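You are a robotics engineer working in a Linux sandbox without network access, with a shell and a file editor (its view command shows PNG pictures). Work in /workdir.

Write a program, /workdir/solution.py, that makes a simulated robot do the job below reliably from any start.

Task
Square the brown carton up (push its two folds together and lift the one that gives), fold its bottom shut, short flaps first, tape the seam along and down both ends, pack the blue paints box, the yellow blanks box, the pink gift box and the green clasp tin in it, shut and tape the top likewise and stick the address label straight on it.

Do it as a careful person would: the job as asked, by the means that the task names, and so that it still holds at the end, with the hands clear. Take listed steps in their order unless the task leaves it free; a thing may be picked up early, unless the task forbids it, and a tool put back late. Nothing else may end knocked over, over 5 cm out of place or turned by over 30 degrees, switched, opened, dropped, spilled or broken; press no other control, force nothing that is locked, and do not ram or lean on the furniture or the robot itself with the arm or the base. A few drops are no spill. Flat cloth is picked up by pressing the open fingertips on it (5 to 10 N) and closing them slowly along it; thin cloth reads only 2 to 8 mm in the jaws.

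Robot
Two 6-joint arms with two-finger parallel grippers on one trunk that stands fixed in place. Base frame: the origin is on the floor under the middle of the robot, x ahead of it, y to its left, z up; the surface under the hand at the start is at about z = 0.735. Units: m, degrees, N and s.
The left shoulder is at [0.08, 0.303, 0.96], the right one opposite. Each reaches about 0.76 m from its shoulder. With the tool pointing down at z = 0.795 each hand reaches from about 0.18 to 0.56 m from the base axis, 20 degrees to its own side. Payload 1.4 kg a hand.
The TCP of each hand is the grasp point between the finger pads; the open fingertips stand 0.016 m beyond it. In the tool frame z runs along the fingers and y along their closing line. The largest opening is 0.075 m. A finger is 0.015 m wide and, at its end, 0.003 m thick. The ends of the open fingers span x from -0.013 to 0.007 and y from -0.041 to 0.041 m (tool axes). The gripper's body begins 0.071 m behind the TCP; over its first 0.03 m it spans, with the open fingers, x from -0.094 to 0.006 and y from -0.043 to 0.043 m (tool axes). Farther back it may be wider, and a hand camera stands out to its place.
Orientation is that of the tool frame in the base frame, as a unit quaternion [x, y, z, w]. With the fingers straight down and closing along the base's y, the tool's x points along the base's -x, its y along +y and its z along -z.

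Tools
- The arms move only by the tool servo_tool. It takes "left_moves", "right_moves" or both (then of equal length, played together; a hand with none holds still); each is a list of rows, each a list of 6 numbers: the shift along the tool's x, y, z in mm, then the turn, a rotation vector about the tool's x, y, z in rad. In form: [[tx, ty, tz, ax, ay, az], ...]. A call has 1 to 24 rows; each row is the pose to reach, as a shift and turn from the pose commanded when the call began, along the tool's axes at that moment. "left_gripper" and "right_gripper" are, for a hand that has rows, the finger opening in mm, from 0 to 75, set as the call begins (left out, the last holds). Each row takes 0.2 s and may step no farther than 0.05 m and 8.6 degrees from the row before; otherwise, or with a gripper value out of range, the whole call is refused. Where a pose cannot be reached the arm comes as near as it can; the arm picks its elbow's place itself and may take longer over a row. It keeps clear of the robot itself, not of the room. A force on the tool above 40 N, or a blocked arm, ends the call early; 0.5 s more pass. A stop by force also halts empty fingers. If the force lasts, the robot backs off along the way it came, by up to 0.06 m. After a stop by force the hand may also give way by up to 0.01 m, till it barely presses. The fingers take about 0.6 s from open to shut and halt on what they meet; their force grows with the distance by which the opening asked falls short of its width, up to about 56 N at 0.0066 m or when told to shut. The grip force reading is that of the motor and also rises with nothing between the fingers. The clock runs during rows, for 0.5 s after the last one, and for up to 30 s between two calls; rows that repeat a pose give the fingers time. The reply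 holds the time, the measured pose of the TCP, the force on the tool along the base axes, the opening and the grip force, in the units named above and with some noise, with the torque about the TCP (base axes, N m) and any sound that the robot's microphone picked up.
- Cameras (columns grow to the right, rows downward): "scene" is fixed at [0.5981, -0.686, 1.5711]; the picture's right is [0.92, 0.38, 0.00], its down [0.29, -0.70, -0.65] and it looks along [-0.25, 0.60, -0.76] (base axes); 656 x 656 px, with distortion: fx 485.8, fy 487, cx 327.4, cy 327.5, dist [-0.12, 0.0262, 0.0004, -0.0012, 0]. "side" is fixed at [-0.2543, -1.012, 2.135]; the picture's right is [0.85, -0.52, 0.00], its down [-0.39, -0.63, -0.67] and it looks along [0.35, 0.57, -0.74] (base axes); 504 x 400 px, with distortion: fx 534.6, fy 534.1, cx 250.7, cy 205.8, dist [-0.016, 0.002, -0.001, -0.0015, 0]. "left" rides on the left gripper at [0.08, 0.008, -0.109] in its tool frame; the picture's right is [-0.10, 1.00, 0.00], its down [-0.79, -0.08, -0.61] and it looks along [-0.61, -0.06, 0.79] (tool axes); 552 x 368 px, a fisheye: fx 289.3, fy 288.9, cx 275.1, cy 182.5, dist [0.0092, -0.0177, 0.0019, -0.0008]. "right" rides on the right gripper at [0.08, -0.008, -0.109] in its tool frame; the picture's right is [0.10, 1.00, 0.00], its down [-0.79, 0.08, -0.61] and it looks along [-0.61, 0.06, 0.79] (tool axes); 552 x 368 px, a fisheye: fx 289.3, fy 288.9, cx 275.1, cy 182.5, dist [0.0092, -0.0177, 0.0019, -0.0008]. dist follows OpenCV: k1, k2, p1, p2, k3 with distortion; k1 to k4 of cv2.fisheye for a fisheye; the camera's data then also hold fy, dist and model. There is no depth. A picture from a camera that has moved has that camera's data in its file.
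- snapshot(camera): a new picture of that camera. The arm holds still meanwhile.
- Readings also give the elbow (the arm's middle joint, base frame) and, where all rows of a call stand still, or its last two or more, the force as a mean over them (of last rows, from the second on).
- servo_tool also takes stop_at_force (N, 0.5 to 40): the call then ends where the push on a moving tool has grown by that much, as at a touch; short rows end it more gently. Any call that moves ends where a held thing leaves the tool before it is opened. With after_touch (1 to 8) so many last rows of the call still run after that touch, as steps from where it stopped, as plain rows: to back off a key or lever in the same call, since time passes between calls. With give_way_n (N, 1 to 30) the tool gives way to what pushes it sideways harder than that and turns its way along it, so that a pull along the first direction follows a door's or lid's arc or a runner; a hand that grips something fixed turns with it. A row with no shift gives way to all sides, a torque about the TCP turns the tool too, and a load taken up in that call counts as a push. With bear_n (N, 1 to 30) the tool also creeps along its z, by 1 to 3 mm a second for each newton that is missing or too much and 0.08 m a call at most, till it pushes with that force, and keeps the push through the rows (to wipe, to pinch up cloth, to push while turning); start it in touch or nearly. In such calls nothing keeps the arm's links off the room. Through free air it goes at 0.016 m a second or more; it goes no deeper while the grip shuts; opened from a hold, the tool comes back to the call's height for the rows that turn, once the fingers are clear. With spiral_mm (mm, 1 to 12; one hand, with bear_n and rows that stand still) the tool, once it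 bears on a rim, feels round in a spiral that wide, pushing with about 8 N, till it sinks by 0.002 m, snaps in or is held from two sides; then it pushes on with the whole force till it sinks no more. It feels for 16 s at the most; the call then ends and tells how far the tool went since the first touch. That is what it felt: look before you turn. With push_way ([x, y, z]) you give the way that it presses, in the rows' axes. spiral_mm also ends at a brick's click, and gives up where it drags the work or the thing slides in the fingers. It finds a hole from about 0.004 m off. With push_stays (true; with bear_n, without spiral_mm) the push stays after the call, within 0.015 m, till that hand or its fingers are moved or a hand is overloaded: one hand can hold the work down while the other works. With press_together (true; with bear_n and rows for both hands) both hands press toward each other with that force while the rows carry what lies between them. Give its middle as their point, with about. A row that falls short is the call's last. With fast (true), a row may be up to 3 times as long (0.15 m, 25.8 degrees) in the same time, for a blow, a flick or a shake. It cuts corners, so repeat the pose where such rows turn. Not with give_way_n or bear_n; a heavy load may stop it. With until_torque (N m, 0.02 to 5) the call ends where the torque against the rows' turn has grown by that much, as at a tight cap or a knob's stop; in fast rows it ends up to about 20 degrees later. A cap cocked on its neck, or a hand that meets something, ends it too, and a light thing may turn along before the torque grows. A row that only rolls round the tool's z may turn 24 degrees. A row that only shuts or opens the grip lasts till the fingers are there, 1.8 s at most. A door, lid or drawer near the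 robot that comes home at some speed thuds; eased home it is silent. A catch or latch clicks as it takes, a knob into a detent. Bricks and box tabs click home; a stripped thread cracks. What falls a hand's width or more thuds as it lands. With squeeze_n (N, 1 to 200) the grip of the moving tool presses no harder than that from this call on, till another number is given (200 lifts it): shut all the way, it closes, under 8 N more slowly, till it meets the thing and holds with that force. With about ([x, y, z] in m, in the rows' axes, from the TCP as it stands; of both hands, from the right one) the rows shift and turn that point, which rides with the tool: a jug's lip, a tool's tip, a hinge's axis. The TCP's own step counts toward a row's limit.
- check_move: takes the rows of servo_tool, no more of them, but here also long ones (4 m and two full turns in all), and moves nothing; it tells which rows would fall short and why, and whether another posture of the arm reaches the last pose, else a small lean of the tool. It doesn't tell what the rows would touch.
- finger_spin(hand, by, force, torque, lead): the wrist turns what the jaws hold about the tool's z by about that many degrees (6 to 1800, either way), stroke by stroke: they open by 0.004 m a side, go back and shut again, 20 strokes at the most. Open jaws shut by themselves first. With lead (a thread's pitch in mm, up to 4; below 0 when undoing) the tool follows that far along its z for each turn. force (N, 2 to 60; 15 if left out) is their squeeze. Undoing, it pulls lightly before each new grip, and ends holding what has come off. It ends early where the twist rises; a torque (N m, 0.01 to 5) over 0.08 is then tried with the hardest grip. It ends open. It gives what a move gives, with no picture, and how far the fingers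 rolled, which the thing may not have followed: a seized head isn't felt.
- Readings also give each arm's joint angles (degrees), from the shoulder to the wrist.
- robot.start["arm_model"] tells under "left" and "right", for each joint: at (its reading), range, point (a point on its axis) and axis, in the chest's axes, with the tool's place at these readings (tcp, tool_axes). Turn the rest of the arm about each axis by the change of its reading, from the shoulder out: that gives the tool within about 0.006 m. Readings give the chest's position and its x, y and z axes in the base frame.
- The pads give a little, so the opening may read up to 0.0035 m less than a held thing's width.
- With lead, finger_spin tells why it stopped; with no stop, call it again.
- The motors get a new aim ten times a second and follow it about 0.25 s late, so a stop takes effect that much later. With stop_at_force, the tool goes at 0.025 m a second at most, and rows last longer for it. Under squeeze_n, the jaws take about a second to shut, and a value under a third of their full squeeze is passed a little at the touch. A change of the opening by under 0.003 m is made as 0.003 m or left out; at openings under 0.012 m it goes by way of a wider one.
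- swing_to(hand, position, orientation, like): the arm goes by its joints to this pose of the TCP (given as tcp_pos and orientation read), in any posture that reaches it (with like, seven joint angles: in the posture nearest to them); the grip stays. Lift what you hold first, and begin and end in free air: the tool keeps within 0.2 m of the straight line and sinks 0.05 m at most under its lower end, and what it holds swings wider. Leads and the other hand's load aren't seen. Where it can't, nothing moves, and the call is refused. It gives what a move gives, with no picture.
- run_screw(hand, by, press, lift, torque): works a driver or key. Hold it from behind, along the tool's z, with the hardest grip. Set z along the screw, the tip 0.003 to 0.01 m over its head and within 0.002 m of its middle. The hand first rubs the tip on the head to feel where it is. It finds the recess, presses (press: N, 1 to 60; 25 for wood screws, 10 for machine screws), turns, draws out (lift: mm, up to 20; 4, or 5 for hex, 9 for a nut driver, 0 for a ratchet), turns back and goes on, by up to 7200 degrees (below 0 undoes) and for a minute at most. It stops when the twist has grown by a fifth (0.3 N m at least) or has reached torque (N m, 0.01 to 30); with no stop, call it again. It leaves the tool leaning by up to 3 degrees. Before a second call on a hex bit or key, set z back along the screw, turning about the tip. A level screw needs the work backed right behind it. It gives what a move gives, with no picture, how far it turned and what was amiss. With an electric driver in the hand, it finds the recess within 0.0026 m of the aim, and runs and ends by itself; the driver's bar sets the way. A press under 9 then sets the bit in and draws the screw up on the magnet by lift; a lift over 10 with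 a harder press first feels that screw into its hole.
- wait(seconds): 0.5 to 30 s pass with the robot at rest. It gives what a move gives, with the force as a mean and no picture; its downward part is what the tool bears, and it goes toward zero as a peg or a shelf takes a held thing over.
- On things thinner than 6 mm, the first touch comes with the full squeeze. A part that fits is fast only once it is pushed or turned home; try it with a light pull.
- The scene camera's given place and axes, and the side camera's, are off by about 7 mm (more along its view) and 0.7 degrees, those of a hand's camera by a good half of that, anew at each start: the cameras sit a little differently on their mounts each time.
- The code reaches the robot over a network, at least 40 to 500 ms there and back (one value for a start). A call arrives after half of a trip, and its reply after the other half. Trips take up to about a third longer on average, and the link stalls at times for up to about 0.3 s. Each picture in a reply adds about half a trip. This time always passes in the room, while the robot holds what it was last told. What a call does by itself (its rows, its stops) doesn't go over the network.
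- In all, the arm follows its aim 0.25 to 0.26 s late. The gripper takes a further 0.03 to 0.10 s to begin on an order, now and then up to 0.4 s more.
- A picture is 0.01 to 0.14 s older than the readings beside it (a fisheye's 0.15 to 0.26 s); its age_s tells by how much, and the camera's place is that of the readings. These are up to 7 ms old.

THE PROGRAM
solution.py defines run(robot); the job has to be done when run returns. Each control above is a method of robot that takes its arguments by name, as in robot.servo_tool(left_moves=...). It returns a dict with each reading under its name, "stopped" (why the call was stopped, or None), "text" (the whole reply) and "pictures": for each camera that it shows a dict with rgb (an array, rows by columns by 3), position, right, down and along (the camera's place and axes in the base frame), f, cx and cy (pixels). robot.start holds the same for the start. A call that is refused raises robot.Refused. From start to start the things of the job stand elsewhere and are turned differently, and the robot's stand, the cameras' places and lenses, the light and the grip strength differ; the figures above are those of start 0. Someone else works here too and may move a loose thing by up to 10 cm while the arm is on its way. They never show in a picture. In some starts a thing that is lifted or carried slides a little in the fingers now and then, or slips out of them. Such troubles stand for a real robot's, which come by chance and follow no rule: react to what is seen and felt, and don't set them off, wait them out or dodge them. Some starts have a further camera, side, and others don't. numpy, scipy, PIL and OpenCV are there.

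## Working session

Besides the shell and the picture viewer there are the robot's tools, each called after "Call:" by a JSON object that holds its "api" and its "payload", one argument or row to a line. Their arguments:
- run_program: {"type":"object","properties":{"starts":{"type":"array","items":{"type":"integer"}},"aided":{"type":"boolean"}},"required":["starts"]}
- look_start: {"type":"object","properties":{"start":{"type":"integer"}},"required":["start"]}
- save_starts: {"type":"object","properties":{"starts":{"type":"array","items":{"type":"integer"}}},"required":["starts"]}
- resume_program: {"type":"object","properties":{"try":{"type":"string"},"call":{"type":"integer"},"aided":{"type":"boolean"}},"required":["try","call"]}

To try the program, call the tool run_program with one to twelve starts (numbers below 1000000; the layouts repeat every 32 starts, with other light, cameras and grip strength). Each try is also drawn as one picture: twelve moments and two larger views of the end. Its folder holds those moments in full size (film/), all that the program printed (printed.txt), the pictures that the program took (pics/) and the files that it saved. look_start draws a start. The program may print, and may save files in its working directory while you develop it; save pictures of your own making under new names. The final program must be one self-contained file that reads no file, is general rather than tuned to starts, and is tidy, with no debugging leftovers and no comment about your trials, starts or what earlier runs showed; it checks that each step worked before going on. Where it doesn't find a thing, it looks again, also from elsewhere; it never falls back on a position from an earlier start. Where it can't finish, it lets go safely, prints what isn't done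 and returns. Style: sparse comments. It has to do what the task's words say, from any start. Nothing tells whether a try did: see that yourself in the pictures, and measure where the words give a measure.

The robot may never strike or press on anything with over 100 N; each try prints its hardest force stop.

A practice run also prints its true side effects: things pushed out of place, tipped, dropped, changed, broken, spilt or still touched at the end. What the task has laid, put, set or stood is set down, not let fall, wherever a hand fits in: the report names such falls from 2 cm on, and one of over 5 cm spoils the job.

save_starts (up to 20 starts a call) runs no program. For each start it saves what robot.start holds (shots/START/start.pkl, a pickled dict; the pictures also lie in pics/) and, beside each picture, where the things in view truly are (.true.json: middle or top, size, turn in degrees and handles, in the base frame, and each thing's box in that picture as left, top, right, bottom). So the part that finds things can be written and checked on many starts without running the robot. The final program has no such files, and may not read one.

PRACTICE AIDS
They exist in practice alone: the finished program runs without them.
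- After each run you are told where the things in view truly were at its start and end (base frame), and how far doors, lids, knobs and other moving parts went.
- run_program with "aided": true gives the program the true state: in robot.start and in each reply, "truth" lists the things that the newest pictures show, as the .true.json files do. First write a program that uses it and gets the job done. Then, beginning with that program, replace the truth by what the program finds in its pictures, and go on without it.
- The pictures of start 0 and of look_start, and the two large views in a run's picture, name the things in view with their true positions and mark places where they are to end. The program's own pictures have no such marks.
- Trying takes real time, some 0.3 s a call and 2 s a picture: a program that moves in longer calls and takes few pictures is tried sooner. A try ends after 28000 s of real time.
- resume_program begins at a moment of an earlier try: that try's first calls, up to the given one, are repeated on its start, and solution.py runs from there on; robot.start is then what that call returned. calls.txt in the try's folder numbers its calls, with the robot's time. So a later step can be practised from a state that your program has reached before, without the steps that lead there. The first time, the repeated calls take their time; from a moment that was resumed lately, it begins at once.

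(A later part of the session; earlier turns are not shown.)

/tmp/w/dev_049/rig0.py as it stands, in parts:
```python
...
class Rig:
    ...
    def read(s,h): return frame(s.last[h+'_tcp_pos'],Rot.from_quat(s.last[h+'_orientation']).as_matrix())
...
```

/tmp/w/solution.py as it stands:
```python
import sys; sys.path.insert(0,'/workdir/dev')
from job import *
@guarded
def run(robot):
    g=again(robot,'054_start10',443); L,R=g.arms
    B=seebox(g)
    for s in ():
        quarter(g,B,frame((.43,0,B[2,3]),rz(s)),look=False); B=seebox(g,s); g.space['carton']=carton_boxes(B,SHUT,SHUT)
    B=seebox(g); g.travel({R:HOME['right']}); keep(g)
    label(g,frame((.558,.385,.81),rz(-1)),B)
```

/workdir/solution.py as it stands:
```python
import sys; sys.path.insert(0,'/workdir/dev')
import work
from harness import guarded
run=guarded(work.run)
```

```bash
cd /workdir && cat dev/seal.py
```

```text
from setup import *

TOP, ROLLER_RADIUS, SEAM_SPAN, LONG_RADIUS = 0.053, 0.012, 0.042, 0.057
END = HALF_LONG + CARD / 2
# A folded long flap that nothing holds springs back to less than this angle.
SPRUNG = 66


def hinge(B, wall):
    """The frame of an upper flap's crease, x outward and z up, by the heading of its wall in the carton's frame."""
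    return B @ frame(R=rz(wall)) @ frame((HALF_SHORT, 0, 0.051) if wall % 180 else (HALF_LONG, 0, 0.047))


def on_flap(H, angle, radius, along, gap):
    return at(H, ry(-angle) @ vec(gap, along, radius))


def inward(H, angle):
    return -H[:3, :3] @ ry(-angle)[:, 0]


def on_short(B, arm, angle, gap=0.003, radius=None):
    H = hinge(B, 90 - 90 * arm.side)
    R = ry(np.interp(angle, (130, 150, 172), (25, 8, -10))) @ down(-90 * arm.side, 5 * (arm.side < 0))
    radius = radius or np.interp(angle, (45, 120, 150), (0.06, 0.05, 0.058))
    return arm.within(tip(on_flap(H, angle, radius, 0.025 * arm.side, gap), H[:3, :3] @ R), 1)


def on_near(B, angle, gap=0.002):
    H = hinge(B, 90)
    radius = np.interp(angle, (40, 70), (LONG_RADIUS, 0.05))
    return tip(on_flap(H, angle, radius, 0.012, gap), H[:3, :3] @ down(180, np.interp(angle, (0, 90), (70, 45))))


def round_far(B, angle, ahead=0):
    return tip(on_flap(hinge(B, -90), angle, 0.05, 0.068, 0), B[:3, :3] @ rx(-angle - ahead) @ down(180, 55))


def on_far(B, angle):
    return tip(on_flap(hinge(B, -90), angle, LONG_RADIUS, 0.068, 0.002), B[:3, :3] @ down(180, 55), TIP + (0, 0.025, 0))


def on_seam(B, lean=30):
    return B @ tip((0.07, 0, TOP), down(180, lean))


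def gun_at(B, x, z, tilt):
    """The tape gun with its roller at x along the seam and z over it, and its handle tilted up from the way ahead."""
    return B @ frame((x, 0, TOP + z), ry(180 - tilt) @ rx(-90)) @ frame(-ROLLER)


def on_wall(middle, outward, arm, reach):
    """The shut fingertips against the wall that faces the heading outward."""
    n = rz(outward)[:, 0]
    return arm.within(tip(middle + n * reach, turn(np.cross(UP, n), 18) @ down(outward - 90 * arm.side + 15 * (arm.side < 0), 35)))


class Sealing(Setup):
    """Shutting and taping the flaps that are uppermost."""

    def turn_carton(self, yaw):
        """Clasp the standing carton by two fingertips, turn it towards a heading as far as the hands go and centre it on the bench."""
        B = self.box
        now = heading(B[:3, 0])
        axis = wrap(now - 95, 90) + 95
        half = (HALF_SHORT if round((now - axis) / 90) % 2 else HALF_LONG) + 0.005
        by = np.clip(wrap(yaw - now + 120) - 120, 42 - axis, 140 - axis)
        to = frame((*self.bench[:2, 3], B[2, 3]), rz(now + by))

        def clasp(s, gap=0.0, high=0.0):
            middle = up(blend(B, to, s), 0.03 + high)[:3, 3]
            return {arm: on_wall(middle, axis + s * by + 90 - 90 * arm.side, arm, half + gap) for arm in self.arms}

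        def squeeze(s, force):
            return {arm: -arm.side * force * rz(axis + s * by)[:, 0] for arm in self.arms}

        self.travel(clasp(0, 0.03, 0.06), {arm: 0 for arm in self.arms})
        self.move(clasp(0, 0.02))
        self.move(clasp(0), step=0.006, push=squeeze(0, 1))
        self.bear(squeeze(0, 5))
        self.tell('clasp', *self.arms)  #dbg
        n = 1 + int(abs(by) / 31)
        for k in range(n):
            way = [clasp(s) for s in (k + np.arange(1, 5) / 4) / n]
            self.move({arm: [poses[arm] for poses in way] for arm in self.arms}, step=0.015, swing=9, push=squeeze((k + 1) / n, 5))
            self.place_carton(blend(B, to, (k + 1) / n), self.upper, self.lower)
        self.tell('turned', *self.arms)  #dbg
        self.bear(squeeze(1, 0))
        self.move(clasp(1, 0.02))
        self.move(clasp(1, 0.03, 0.06))

    def set_straight(self, yaw, slack=1.0):
        """Bring the standing carton to the bench with this heading."""
        for _ in range(7):
            B = self.see_carton()
            if abs(wrap(heading(B[:3, 0]) - yaw)) < 7 * slack and apart(up(self.bench, B[2, 3] - TABLE), B)[0] < 0.02 * slack:
                return B
            self.turn_carton(yaw)
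        raise Failure('the carton does not turn')

    def spread_long(self):
        """Bend the long flaps outward from inside, for if they lean in they block the short ones."""
        (L, R), B = self.arms, self.set_straight(SEAM)

        def inside(angle, high=0.0):
            return {arm: arm.within(tip(on_flap(hinge(B, -90 * arm.side), angle, LONG_RADIUS, 0, -0.005) + high * UP,
                                        B[:3, :3] @ down(85 + 90 * arm.side, 55))) for arm in self.arms}

        clear = np.clip(max(self.upper[2:]) + 20, 22, 40)
        self.travel(inside(clear, 0.05), {L: 0, R: 0})
        self.move(inside(clear), step=0.015)
        self.move(inside(-5), step=0.008)
        for force in (2, 3.5, 5, 6.5, 8):
            self.move(inside(-18), step=0.008, rows=2, push={arm: -arm.side * force * B[:3, 1] for arm in self.arms})
            self.tell(('spread', force), L, R)  #dbg
            if (L.lag - R.lag) @ B[:3, 1] < 0.004:
                break
        self.move(inside(10), step=0.012, push={L: NONE, R: NONE})
        self.move(inside(10, 0.05))
        self.place_carton(B, (*self.upper[:2], -2, -2), self.lower)

    def shut_short(self, limit):
        """Fold both short flaps in beyond level, so that they stay; limit is how far the goods let the right one go."""
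        self.spread_long()
        self.see_carton(loose=6)
        B, arms = self.set_straight(SEAM, 1.6), self.arms
        first = {arm: min(angle, 75) for arm, angle in zip(arms, self.upper)}
        self.travel({arm: arm.within(up(on_short(B, arm, first[arm], 0.025), 0.03)) for arm in arms}, {arm: 0 for arm in arms})
        self.move({arm: on_short(B, arm, first[arm], 0.025) for arm in arms})
        self.settle(*arms)
        for angles, force in (((0, 15, 30, 45), 2), ((60, 75, 90), 2.5), ((105, 120, 135), 3), ((150,), 4.5), ((172,), 4.5)):
            ways = {arm: np.clip(angles, first[arm], most) for arm, most in zip(arms, (172, limit))}
            self.move({arm: [on_short(B, arm, a) for a in way] for arm, way in ways.items()}, step=0.01,
                      push={arm: force * inward(hinge(B, 90 - 90 * arm.side), way[-1]) for arm, way in ways.items()})
            self.tell(angles[-1], *arms)  #dbg
            if max(np.linalg.norm(arm.lag) for arm in arms) > 0.03:
                raise Failure('a short flap does not go down')
        self.move({arm: on_short(B, arm, 110, radius=0.05) for arm in arms}, step=0.015, push={arm: NONE for arm in arms})
        self.move({arm: on_short(B, arm, 80, 0.085, 0.03) for arm in arms})
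        self.shear = np.clip(self.shear, -2, 2)
        self.see_carton((94, np.interp(limit, (112, 172), (62, 94)), *self.upper[2:]), 6)

    def twist_far(self, B, start, push):
        """Break the crease of the pinched far flap by turning the hand, and hold it half folded."""
        self.move({self.L: [round_far(B, a, 3) for a in np.linspace(min(start + 10, 55), 55, 5)] + [round_far(B, 38)]},
                  step=0.008, swing=5, push={self.L: push})
        self.tell('twist', self.L)  #dbg

    def fold(self, arm, H, pose, angle, force, brace):
        """Push a long flap over, square to its face and as hard as it takes, and hold it down; the other hand keeps the carton in place."""
        def polar(p):
            x, _, z = at(inv(H), p)
            return np.degrees(np.arctan2(-x, z)), np.hypot(x, z)

        other, radius = self.other(arm), LONG_RADIUS
        rest = other.lag
        for _ in range(14):
            aim, way = min(angle + 18, 90), inward(H, angle + np.interp(angle, (15, 50), (-5, 9)))
            start = at(pose(angle), arm.contact)
            push = force * way + np.clip(np.interp(angle, (30, 60), (70, 300)) * (polar(start)[1] - radius), -3, 3) * inward(H, angle - 90)
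            self.move({arm: tip(start + way * np.radians(aim - angle) * LONG_RADIUS, pose(aim)[:3, :3], arm.contact), other: other.goal},
                      step=0.008, rows=2, push={arm: push, other: push * (-1, -1, 0) - brace * UP})
            before, (angle, radius) = angle, polar(arm.touch - (other.lag - rest) * (1, 1, 0))
            self.tell((round(force, 1), round(angle), round(radius * 1000)), arm, other)  #dbg
            if radius < 0.025 or angle > 76 and radius < 0.066 or force > 9 and 55 < angle < before + 2:
                break
            force = np.clip(force + np.clip((aim - angle - 5) / 6, -2, 2), 2, 11)
        if radius < 0.025 or angle < 55:
            raise Failure('a long flap does not go down')
        flat = shifted(pose(90), (arm.touch - at(pose(90), arm.contact)) * (1, 1, 0))
        self.move({arm: up(flat, max(0, arm.touch[2] - at(flat, arm.contact)[2] - 0.015)), other: other.goal}, rows=2,
                  push={arm: -12 * UP, other: -brace * UP})
        self.tell('flat', arm, other)  #dbg
        return arm.touch[2] - at(flat, arm.contact)[2]

    def press_far(self, B, angle):
        """Press the half folded far flap down with one finger, while the right hand holds the near one."""
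        L, R = self.arms
        L.contact = TIP + (0, 0.025, 0)
        self.move({L: on_far(B, 30), R: R.goal}, swing=5, push={L: NONE, R: -12 * UP}, jaws={L: 0.05})
        B = self.see_carton((90, 90, 90, max(28, angle - 5)), 4, shift=0.025, least=0.45, busy=True)
        if self.fold(L, hinge(B, -90), lambda angle: on_far(B, angle), 30, 3, 12) > 0.007:
            # The flap's edge may be resting on the right hand's fingertips.
            self.move({L: L.goal, R: shifted(R.goal, 0.012 * B[:3, 1])}, rows=4, push={L: -11 * UP - B[:3, 1], R: 3.5 * B[:3, 1] - 11 * UP})
            self.move({L: L.goal, R: shifted(R.goal, R.lag * (1, 1, 0))}, rows=2, push={L: -11 * UP, R: -12 * UP})
            self.tell('room', L, R)  #dbg
        L.contact = TIP
        return B

    def shut_long(self, packed):
        """Fold the long flaps down, the near one against the pinched far one, and leave the left hand holding the seam."""
        L, R = self.arms
        B = self.see_carton(loose=6)
        near, far = np.clip(self.upper[2:], -15, 52)
        pinning = R.within(B @ tip((-0.065, 0.02, 0.042), down(0, 45)))
        self.travel({L: L.within(round_far(B, far) @ frame((0, 0, -0.065))), R: R.within(up(pinning, 0.075)) if packed else on_near(B, near, 0.025)},
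                    {L: 0.05 if far < 25 else 0.03, R: 0 if packed else 0.07})
        self.settle(L, R)
        self.move({L: round_far(B, far), R: pinning if packed else R.goal}, step=0.012, push={R: -3 * UP * packed})
        self.grip(L, 0, rows=3)
        self.tell('pinch', L, R)  #dbg
        if not 0.0012 < L.width < 0.006:
            raise Failure('the far flap is not pinched')
        if packed:
            self.twist_far(B, far, -3 * UP)
            self.move({R: [R.within(up(pinning, 0.033 * s) @ frame((0, 0, -0.07 * s))) for s in (0.5, 1)]}, push={R: NONE})
            self.place_carton(B, (90, 90, near, 38), self.lower)
            self.travel({R: on_near(B, near, 0.025)}, {R: 0.07})
        self.move({R: on_near(B, near)}, step=0.008)
        if abs(self.fold(R, hinge(B, 90), lambda angle: on_near(B, angle), near, 4 if near < 20 else 2, 1.5)) > 0.016:
            raise Failure('a long flap does not go down')
        if not packed:
            self.twist_far(B, far, -UP)
        B = self.press_far(B, far)
        self.move({L: on_seam(B, 55)}, rows=3, push={L: -10 * UP}, jaws={L: SEAM_SPAN})
        self.move({L: L.goal, R: R.goal}, rows=3, push={L: -13 * UP, R: NONE})
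        self.move({R: shifted(R.goal, (-0.02, -0.1, 0.06))})

    def hold_seam(self):
        """Press the long flaps down, one under each finger of the left hand, once their creases are broken."""
        L, T = self.L, on_seam(self.box)
        self.travel({L: up(T, 0.06)}, {L: 0.066})
        self.move({L: up(T, 0.018)}, step=0.008, push={L: -2 * UP})
        self.move({L: T}, rows=5, jaws={L: SEAM_SPAN}, push={L: -9 * UP})

    def lay_strip(self, stop):
        """Roll tape up the right end and along the seam to x = stop, and cut it; the left hand holds the carton until the roller nears it."""
        (L, R), B = self.arms, self.box
        X, wall, held = B[:3, 0], -END - ROLLER_RADIUS, L.goal

        def roll(x, z, tilt=112, along=0.0, lift=0.0, **options):
            goals, push = {R: gun_at(B, x, z, tilt) @ R.hold}, {R: along * X + lift * UP}
            if L.push.any():
                goals[L], push[L] = held, -along * X - 16 * UP
            self.heard = ''
            self.move(goals, push=push, **options)
            self.tell_gun(B, (x, z, tilt, along, lift))  #dbg
            return at(inv(B), R.touch) - TOP * UP

        self.travel({R: gun_at(B, wall - 0.04, 0.02, 115) @ R.hold})
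        roll(wall - 0.03, -0.045)
        for depth in (0, 0.008, 0.016, 0.024, 0.032):
            off = roll(wall + depth, -0.045, along=1, step=0.008, rows=2)[0] - wall
            if R.pressing @ X > 1.3:
                break
        else:
            raise Failure('the roller does not meet the carton')
        lever = np.cross(R.pose[:3, 2], R.touch - R.pose[:3, 3]) @ X
        self.load(R, 'gun', R.hold @ frame(R=rz(np.degrees(off / lever))))
        roll(wall - 0.006, -0.056, rows=2)
        roll(wall, -0.052, along=2, rows=2)
        roll(wall, -0.046, along=5.5, lift=0.5, rows=3)
        roll(wall, -0.012, along=5.5, lift=0.5, step=0.007)
        if 'rip' not in self.heard:
            roll(wall - 0.03, -0.012)
            raise Failure('the tape does not take hold')
        for z in (0.002, 0.008, 0.015, 0.023, 0.032):
            if roll(wall + 0.002, z, along=3.5, lift=0.5, step=0.005)[0] > wall + 0.011:
                break
        else:
            raise Failure('the roller does not get over the edge')
        x = max(at(inv(B), R.touch)[0], -0.1)
        roll(x, ROLLER_RADIUS, along=0.5, lift=-2, step=0.008)
        roll(x + 0.005, ROLLER_RADIUS, along=0.5, lift=-5.5, rows=2)
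        roll(-0.02, ROLLER_RADIUS, 100, 0.5, -5.5, step=0.009)
        laid = 'rip' in self.heard
        if stop > -0.02:
            self.bear({L: NONE}, rows=3)
            self.move({L: L.within(shifted(L.goal, 0.09 * X + 0.04 * UP))})
            self.stand_aside(at(B, TOP * UP)[None], [L])
            roll(stop, ROLLER_RADIUS, 90, 0.5, -5.5, step=0.009)
        roll(stop + 0.003, ROLLER_RADIUS, 115, lift=-3)
        roll(stop + 0.003, ROLLER_RADIUS, 126, lift=-3)
        roll(stop - 0.02, 0.09, 110)
        if not laid:
            raise Failure('the tape does not run')

    def tell_gun(self, B, what):  #dbg
        say(self.robot.n, 'roll', vec(*what) * (1000, 1000, 1, 1, 1), 'at', ((at(inv(B), self.R.touch) - TOP * UP) * 1000).round(0), 'P', (self.R.pressing @ B[:3, :3]).round(1), self.heard, self.robot.gun(self.R, B))  #dbg

    def tape_end(self, stop, packed=False):
        """Lay one strip from the right end, after shutting the long flaps if they stand open."""
        self.park_gun()
        shut = self.see_flaps()
        self.set_straight(SEAM, 1.6)
        if min(self.upper[2:]) < 38:
            self.shut_long(packed)
        else:
            self.hold_seam()
        self.move({self.L: on_seam(self.box)}, rows=3, push={self.L: -16 * UP})
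        self.tell('hold', self.L)  #dbg
        self.place_carton(self.box, SHUT, self.lower)
        if abs(self.L.lag[2]) > 0.012 or not (shut or self.held_shut()):
            raise Failure('the long flaps are not shut')
        self.see_carton(shift=0.02, least=0.45)
        self.spot = self.park
        self.take(self.R, 'gun', FOR_TAPING)
        self.checkpoint('gun')  #dbg
        self.lay_strip(stop)
        self.park_gun()
        if self.L.push.any():
            self.bear({self.L: NONE})
            self.move({self.L: up(self.L.goal, 0.04)})
        if not self.see_flaps():
            raise Failure('the tape does not hold the flaps')
        if not self.taped(stop):
            raise Failure('the tape does not cover the seam')
        self.rub_down([self.box @ frame((x, 0, TOP)) for x in (-0.082, -0.092, -0.102)], 0.026)

    def taped(self, stop):
        """Whether the fixed cameras show tape over the seam as far as x = stop, and down the right end if that faces them."""
        pics, across = self.overview(), (-0.058, 0.058, -0.006, 0.006)
        seam, end = grid(np.linspace(-0.098, stop, 12), across, TOP), grid(TOP - vec(0.015, 0.022, 0.029), across, -END)[..., ::-1]
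        for P, outward, least in ((at(self.box, seam), UP, 0.05), (at(self.box, end), -self.box[:3, 0], 0.015)):
            verdicts = []
            for pic in pics:
                sight = pic.T[:3, 3] - P[0, 0]
                shown = pic.shows(P.reshape(-1, 3)).reshape(-1, 4).all(1) & (unit(sight) @ outward > 0.25)
                depth = np.linalg.norm(sample(pic.chroma, pic.pixel(P)), axis=2)[shown]
                gain = depth[:, 2:].min(1) - depth[:, :2].min(1)
                say('  tape', (gain * 100).round())  #dbg
                verdicts += [np.mean(gain > least) > 0.6] if len(gain) > 2 else []
            if verdicts and not any(verdicts):
                return False
        return True

    def rub_down(self, spots, width):
        """Press the right hand's fingertips on these spots, one after another."""
        R = self.R
        poses = [R.within(spot @ tip(NONE, down(0, 35))) for spot in spots]
        if apart(R.goal, poses[0])[0] > 0.1:
            self.travel({R: R.within(up(poses[0], 0.04))}, {R: width})
        for T in poses:
            self.move({R: [up(T, 0.012), T]}, step=0.012, jaws={R: width})
            self.bear({R: -6 * UP})
            self.move({R: up(T, 0.012)}, rows=2, push={R: NONE})
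        self.move({R: R.within(up(R.goal, 0.03))})

    def flap_fits(self, pics, shift, reaches=(9, 6, 4, 3, 2.5)):
        """The standing carton with each long flap as it was or sprung back; in the last fit they are folded farthest."""
        shape, fits = carton_shape(lambda x: planar(x, self.box[2, 3]), self.lower), []
        for near, far in itertools.product(*[(45, 90) if angle > SPRUNG else (0, 45) for angle in self.upper[2:]]):
            x = np.r_[self.box[:2, 3], heading(self.box[:3, 0]), self.shear, self.upper[:2], near, far]
            x = seek(pics, shape, x, shift, np.arange(-3, 4) * shift * 100)
            for k in (6, 7):
                angles = (90,) if x[k] == 90 else x[k] + np.arange(-20, 21, 8)
                x = max((np.r_[x[:k], angle, x[k + 1:]] for angle in angles), key=lambda x: likeness(pics, shape, x))
            fits.append(Fit(pics, shape, x, (0.03, 0.03, 10, 2, 5, 5, 5, 5), reaches))
        say('  flaps', *['%d,%d:%.2f/%d' % (*f.x[6:], f.support, f.count) for f in fits])  #dbg
        return fits

    def see_flaps(self):
        """Find the standing carton and tell whether its long flaps stay shut."""
        self.stand_aside(filling(self.space['carton'])[:, :3], self.arms)
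        x = max(self.flap_fits(self.overview(), 0.06), key=lambda fit: fit.support + (fit.count - np.abs(fit.x[4:] - self.upper).sum()) / 2000).x
        self.place_carton(planar(x, self.box[2, 3]), x[4:], self.lower)
        self.see_carton(loose=5)
        shut = min(self.upper[2:]) > SPRUNG
        if shut:
            self.place_carton(self.box, SHUT, self.lower)
        return shut

    def held_shut(self):
        """Whether the hands' cameras show both long flaps lying flat."""
        supports = sum(vec(*(fit.support for fit in self.flap_fits([self.look(arm.name)], 0.03, (14, 9, 6, 4, 3, 2.5)))) for arm in self.arms)
        return supports[-1] > supports.max() - 0.18

    def seal(self, packed):
        """Shut the flaps that are uppermost and tape them with two strips that overlap, one from each end."""
        self.attempt(self.shut_short, 112 if packed else 172, tries=4)
        self.checkpoint('short')  #dbg
        self.attempt(self.tape_end, 0.055, packed, tries=4)
        self.checkpoint('strip')  #dbg
        self.attempt(self.set_straight, SEAM - 180)
        self.place_carton(self.box @ frame(R=rz(180)), SHUT, self.lower)
        self.checkpoint('round')  #dbg
        self.attempt(self.tape_end, -0.02, tries=4)
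```

```bash
cd /workdir && cat dev/work.py
```

```text
from seal import *

FLOOR = 0.0085
# For each turn of the carton about its seam, the height of its middle.
POSTURES = {180: 0.127, -90: 0.077, 90: 0.077, 0: 0.053}
# Where each of the goods enters the carton and where it ends: x, x, y, z, and its tilt away from the wall.
STOWAGE = {'blue': (-0.035, -0.058, 0.037, FLOOR, 15), 'yellow': (-0.04, -0.062, -0.037, FLOOR, -15),
           'pink': (-0.04, -0.06, -0.03, FLOOR + GOODS['yellow'][2], -8), 'green': (0.025, 0.024, 0.028, FLOOR, 6)}
LABEL_SIDE = -0.029
ON_CARTON = frame((0, LABEL_SIDE, TOP), rz(180))
LABEL = Shape([('white', [(*p, 0) for p in oblong(-0.057, 0.057, -0.038, 0.038)])])


def on_end(pivot, yaw, arm, gap):
    """One corner of the shut fingertips against an end wall, so that the carton can swing about it."""
    R = rz(yaw + 90 - 90 * arm.side)
    return tip(pivot + R[:, 0] * (END + 0.003 + gap), R @ rx(-30 * arm.side) @ down(180, 40, -120 * arm.side))


class Job(Sealing):
    """Turning the carton over, packing and labelling it."""

    def see_posture(self):
        """How the carton with its shut bottom is turned about its seam, and its place."""
        x = np.r_[self.box[:2, 3], heading(self.box[:3, 0]), 0, OPEN]
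        self.stand_aside(filling(self.space['carton'])[:, :3], self.arms)
        pics, fits = self.overview(), []
        for roll, high in POSTURES.items():
            shape = carton_shape(lambda x, T=frame(high * UP, rx(roll)): planar(x) @ T, SHUT)
            fit = Fit(pics, shape, seek(pics, shape, x, 0.08, range(-24, 25, 8)), (0.03, 0.03, 10, 0, 4, 4, 4, 4), (9, 6, 4, 3, 2.5))
            fits.append((fit.count * fit.support, roll, fit, shape))
        _, roll, fit, shape = max(fits, key=lambda f: f[0])
        say('postures', [(f[1], round(f[0])) for f in fits]); self.robot.judge_carton(pics, shape, fit)  #dbg
        if fit.support < 0.6:
            raise Failure('the carton is not as it should be')
        self.place_carton(planar(fit.x) @ frame(POSTURES[roll] * UP, rx(roll)), fit.x[4:], SHUT)
        return roll, fit.x[:3]

    def swing(self, pivot, high, low, yaw):
        """Hang the carton between two fingertips at a pivot, let it swing round and set it down on the bench."""
        def clasp(p, yaw, gap=0.0):
            return {arm: on_end(p, yaw, arm, gap) for arm in self.arms}

        def squeeze(yaw, force):
            return {arm: -arm.side * force * rz(yaw)[:, 0] for arm in self.arms}

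        now, spot = heading(self.box[:3, 0]), self.bench[:3, 3]
        self.travel(clasp(pivot, now, 0.022), {arm: 0 for arm in self.arms})
        self.settle(*self.arms)
        self.move(clasp(pivot, now), step=0.006, push=squeeze(now, 1))
        self.bear(squeeze(now, 6))
        self.tell('clasp', *self.arms)  #dbg
        self.space['carton'] = [(frame(spot + 0.09 * UP, rz(yaw)), (0.112, 0.13, 0.09))]
        self.move(clasp(spot + (high - 0.03) * UP, 98), step=0.012, push=squeeze(98, 6))
        self.move(clasp(spot + high * UP, 98), step=0.008)
        self.move(clasp(spot + high * UP, yaw), rows=8, push=squeeze(yaw, 6))
        self.tell('hung', *self.arms)  #dbg
        self.move(clasp(spot + low * UP, yaw), step=0.009)
        self.tell('down', *self.arms)  #dbg
        self.bear(squeeze(yaw, 0))
        self.move(clasp(spot + low * UP, yaw, 0.022))
        self.box = frame(spot, rz(yaw))

    def turn_upright(self):
        for _ in range(6):
            roll, x = self.see_posture()
            if roll == 0:
                return
            if roll == 180:
                self.swing(at(planar(x), (0, 0.05, 0.121)), 0.205, 0.128, 98)
            else:
                self.swing(at(planar(x), (0, -0.032 * np.sign(roll), 0.075)), 0.14, 0.084, SEAM)
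        raise Failure('the carton does not turn over')

    def fetch(self, name):
        """Take one of the goods as it has to be held for packing, moving it first if that cannot be done where it is."""
        for _ in range(4):
            self.check_on(name)
            hold = self.onward_hold(name, self.seen[name])
            if hold is not None:
                return self.take(self.packer(name), name, hold)
            if not self.restage(name, self.turning):
                self.slide(name)
        raise Failure(f'the {WORDS[name]} cannot be taken')

    def lies_inside(self, name):
        """Whether the packing hand's camera shows one of the goods in the carton, from where it is or from above."""
        arm = self.packer(name)
        points = at(self.box, grid(np.arange(-0.105, 0.106, 0.005), np.arange(-0.07, 0.071, 0.005)))
        for again in (False, True):
            pic = self.peer(arm, self.box[:3, 3]) if again else self.look(arm.name)
            if pic:
                match, blue = (from_above([pic], tint, points)[0].astype(np.float32) for tint in (name, 'blue'))
                if name == 'yellow':
                    match *= 1 - cv2.dilate(blue, np.ones((5, 5)))
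                say('  inside', name, match.sum())  #dbg
                if match.sum() > 8:
                    return True
        return False

    def stow(self, name):
        arm = self.packer(name)
        if not arm.held:
            if name not in self.space and self.lies_inside(name):
                return
            self.find_again(name)
            self.fetch(name)
        F, (entry, x, y, z, tilt) = up(self.see_carton(loose=4), TABLE - self.box[2, 3]), STOWAGE[name]
        facing = heading(-arm.hold[:3, 0])
        hold = frame(R=rz(90 + 90 * arm.side - facing + wrap(facing, 180) * (name != 'green'))) @ arm.hold

        def pose(x, y, z, share=1.0, margin=0):
            return arm.within(F @ frame((x, y, z), rx(tilt * share)) @ hold, margin)

        z += 0.025 * abs(np.sin(np.radians(tilt)))
        way = [pose(entry, 0, 0.215, 0, 6), pose(entry, 0.6 * y, 0.137, 0.6, 4), pose(x + 0.002, y, 0.097, 1, 2)]
        self.travel({arm: way[0]})
        self.settle(arm)
        self.move({arm: way[1:]}, step=0.015)
        self.settle(arm)
        self.tell('in', arm)  #dbg
        self.move({arm: [pose(x + 0.002, y, z + 0.01), pose(x, y, z - 0.002)]}, step=0.011)
        self.tell('set', arm)  #dbg
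        if arm.lag[2] > 0.017 or np.hypot(*arm.lag[:2]) > 0.025:
            self.move({arm: way[::-1]}, step=0.02)
            raise Failure(f'the {WORDS[name]} does not go in')
        self.unload(arm)
        self.grip(arm, arm.width + 0.011, rows=3)
        self.move({arm: [pose(x + 0.002, y, z + 0.03), *way[::-1]]}, step=0.02)
        self.tell('out', arm)  #dbg
        if not self.lies_inside(name):
            raise Failure(f'the {WORDS[name]} is not in the carton')

    def pack(self):
        self.attempt(self.set_straight, SEAM)
        for name in STOWAGE:
            self.stand_aside(filling(self.space['carton'])[:, :3], [self.other(self.packer(name))])
            self.attempt(self.stow, name, tries=4)
            self.checkpoint(name)  #dbg

    def return_gun(self):
        if 'gun' in self.home:
            self.attempt(self.move_gun, self.home['gun'], tries=4)

    def peel_label(self, pinches):
        """Pinch the label's free end, deeper at each try, and lift it off the feeder; gives the hold."""
        L, deep = self.L, next(pinches)
        self.check_on('label')
        A, roomy = planar(self.seen['label'], TABLE + LABEL_HIGH), self.roomy(L, 0.026, ('label',))
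        holds = [tip((deep - 0.057, 0, 0), down(yaw, lean, -90)) for lean in (65, 72, 57, 50) for yaw in (0, 12, -12, 24, -24)]
        hold = next((h for h in holds if all(roomy(A @ h @ frame((0, 0, -back)), 3, 0.01) for back in (0, 0.06))), holds[0])
        self.travel({L: A @ hold @ frame((0, 0, -0.06))}, {L: 0.026})
        self.settle(L)
        pics, shape = [self.look(L.name)], SHAPES['label'].posed(lambda x: planar(x, TABLE + x[3]))
        starts = [seek(pics, shape, np.r_[self.seen['label'], z], 0.025, (-6, 0, 6)) for z in np.linspace(-0.02, 0.02, 9)]
        fit = Fit(pics, shape, max(starts, key=lambda x: likeness(pics, shape, x)), (0.01, 0.01, 5, 0.01), (14, 9, 6, 4, 3, 2.5))
        say('  close', self.seen['label'], fit.x, fit.support, fit.count, fit.shown)  #dbg
        if fit.support < 0.55:
            self.stand_aside(A[None, :3, 3], [L])
            self.search('label')
            raise Failure('the label is not where it was')
        A = planar(fit.x, TABLE + LABEL_HIGH + fit.x[3])
        self.move({L: A @ hold @ frame((0, 0, -0.03))}, step=0.015)
        self.settle(L)
        self.move({L: [up(A @ hold, -0.002), up(A @ hold, -0.022 * hold[2, 2])]}, step=0.008, rows=2)
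        self.grip(L, 0, rows=6)
        self.tell(('label', L.width), L)  #dbg
        self.move({L: up(A @ hold, 0.025)}, step=0.006)
        self.move({L: L.within(up(A @ hold @ frame((0, 0, -0.02)), 0.07))}, step=0.012)
        self.travel({L: up(self.box @ ON_CARTON @ hold, 0.08)})
        spots = grid(np.linspace(-0.045, 0.045, 7), np.linspace(-0.028, 0.028, 5), LABEL_HIGH)
        white, shown = from_above(self.overview(), 'white', at(planar(self.seen['label']), spots))
        say('  feeder', white.mean(), shown.mean())  #dbg
        if white.sum() > 0.6 * max(shown.sum(), 8):
            raise Failure('the label is still on the feeder')
        return hold

    def stick_label(self):
        L, R = self.arms
        self.attempt(self.set_straight, SEAM)
        hold = self.attempt(self.peel_label, iter((0.012, 0.015, 0.018, 0.02)), tries=4)
        self.checkpoint('peeled')  #dbg
        B = self.box
        A = B @ ON_CARTON

        def dab(x, high=0.0):
            return R.within(B @ tip((x, LABEL_SIDE, TOP + high), down(0, 35)))

        self.settle(L)
        self.move({L: [up(A @ hold, 0.04), up(A @ hold, 0.006)]}, step=0.008)
        self.travel({R: dab(-0.04, 0.04)}, {R: 0.036})
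        for x in (-0.04, -0.005):
            self.move({R: [dab(x, 0.015), dab(x)]}, step=0.01, push={R: NONE})
            self.bear({R: -6 * UP})
        self.grip(L, 0.008, rows=3)
        self.move({L: shifted(L.goal, 0.05 * B[:3, 0])}, step=0.008)
        self.move({L: L.within(shifted(L.goal, 0.04 * B[:3, 0] + 0.055 * UP))})
        self.stand_aside(at(B, TOP * UP)[None], [L])
        self.move({R: up(R.goal, 0.012)}, rows=2, push={R: NONE})
        for width, xs in ((0.056, (0.02, 0.046, -0.02, -0.046)), (0.016, (-0.046, -0.015, 0.015, 0.046))):
            self.rub_down([B @ frame((x, LABEL_SIDE, TOP)) for x in xs], width)
        self.stand_aside(at(B, TOP * UP)[None], [R])
        self.see_label()

    def see_label(self):
        """Make sure that the label lies on the carton, and straight."""
        B = self.see_carton()
        pics, shape = self.overview(), LABEL.posed(lambda x: planar(x, B[2, 3] + TOP))
        x = seek(pics, shape, np.r_[(B @ ON_CARTON)[:2, 3], heading(B[:3, 0])], 0.03, range(-16, 17, 4))
        fit = Fit(pics, shape, x, (0.02, 0.02, 10))
        say('  label', at(inv(B), (*fit.x[:2], 0))[:2], wrap(fit.x[2] - heading(B[:3, 0]), 180), fit.support, fit.count, fit.shown)  #dbg
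        if fit.support < 0.5 or abs(wrap(fit.x[2] - heading(B[:3, 0]), 180)) > 8:
            raise Failure('the label is not straight on the carton')

    def stand_bottom_up(self):
        self.attempt(self.drag_flat)
        self.attempt(self.square_up, tries=4)

    def steps(self):
        return (('finding the things', lambda: self.attempt(self.get_bearings)),
                ('making room', self.clear_table),
                ('squaring the carton', self.stand_bottom_up),
                ('shutting and taping the bottom', lambda: self.seal(False)),
                ('turning the carton upright', lambda: self.attempt(self.turn_upright)),
                ('packing', self.pack),
                ('shutting and taping the top', lambda: self.seal(True)),
                ('putting the tape gun back', self.return_gun),
                ('labelling', self.stick_label))

    def give_up(self):
        """Put down what is held, return the tape gun and draw the hands back, as far as that can be done."""
        def put_back(arm):
            if arm.held in GOODS:
                self.put(arm, self.seen[arm.held])

        def draw_back():
            self.stand_aside(vec(0.45, 0, TABLE)[None], self.arms)

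        self.withdraw(self.arms)
        for step, *args in ((put_back, self.L), (put_back, self.R), (self.return_gun,), (draw_back,)):
            with contextlib.suppress(Failure):
                self.attempt(step, *args, tries=1)


def run(robot):
    robot = Spy(robot)  #dbg
    job = Job(robot)
    steps = job.steps()
    for k, (what, step) in enumerate(steps):
        say('#####', what, robot.n)  #dbg
        try:
            step()
        except (Failure, ValueError, robot.Refused) as trouble:
            say('FAILED', what, trouble, traceback.format_exc())  #dbg
            print(f'Stopped because {trouble}. Not done: ' + '; '.join(what for what, _ in steps[k:]) + '.')
            job.give_up()
            return
        keep(job, what)  #dbg
    print('The carton is packed, sealed and labelled.')
```

```bash
cd /workdir && cp -r dev old/dev11 && python3 tools/build.py clean && cp solution.py old/clean_107.py && wc solution.py && python3 -c "
import ast;ast.parse(open('solution.py').read())" && grep -n "dbg\|say(\|harness\|open(" solution.py | head
```

```text
unused: []
twice: {'BULK', 'SHAPES', 'LIES'} lines 2352 longest 155
  2352  15444 120783 solution.py
```

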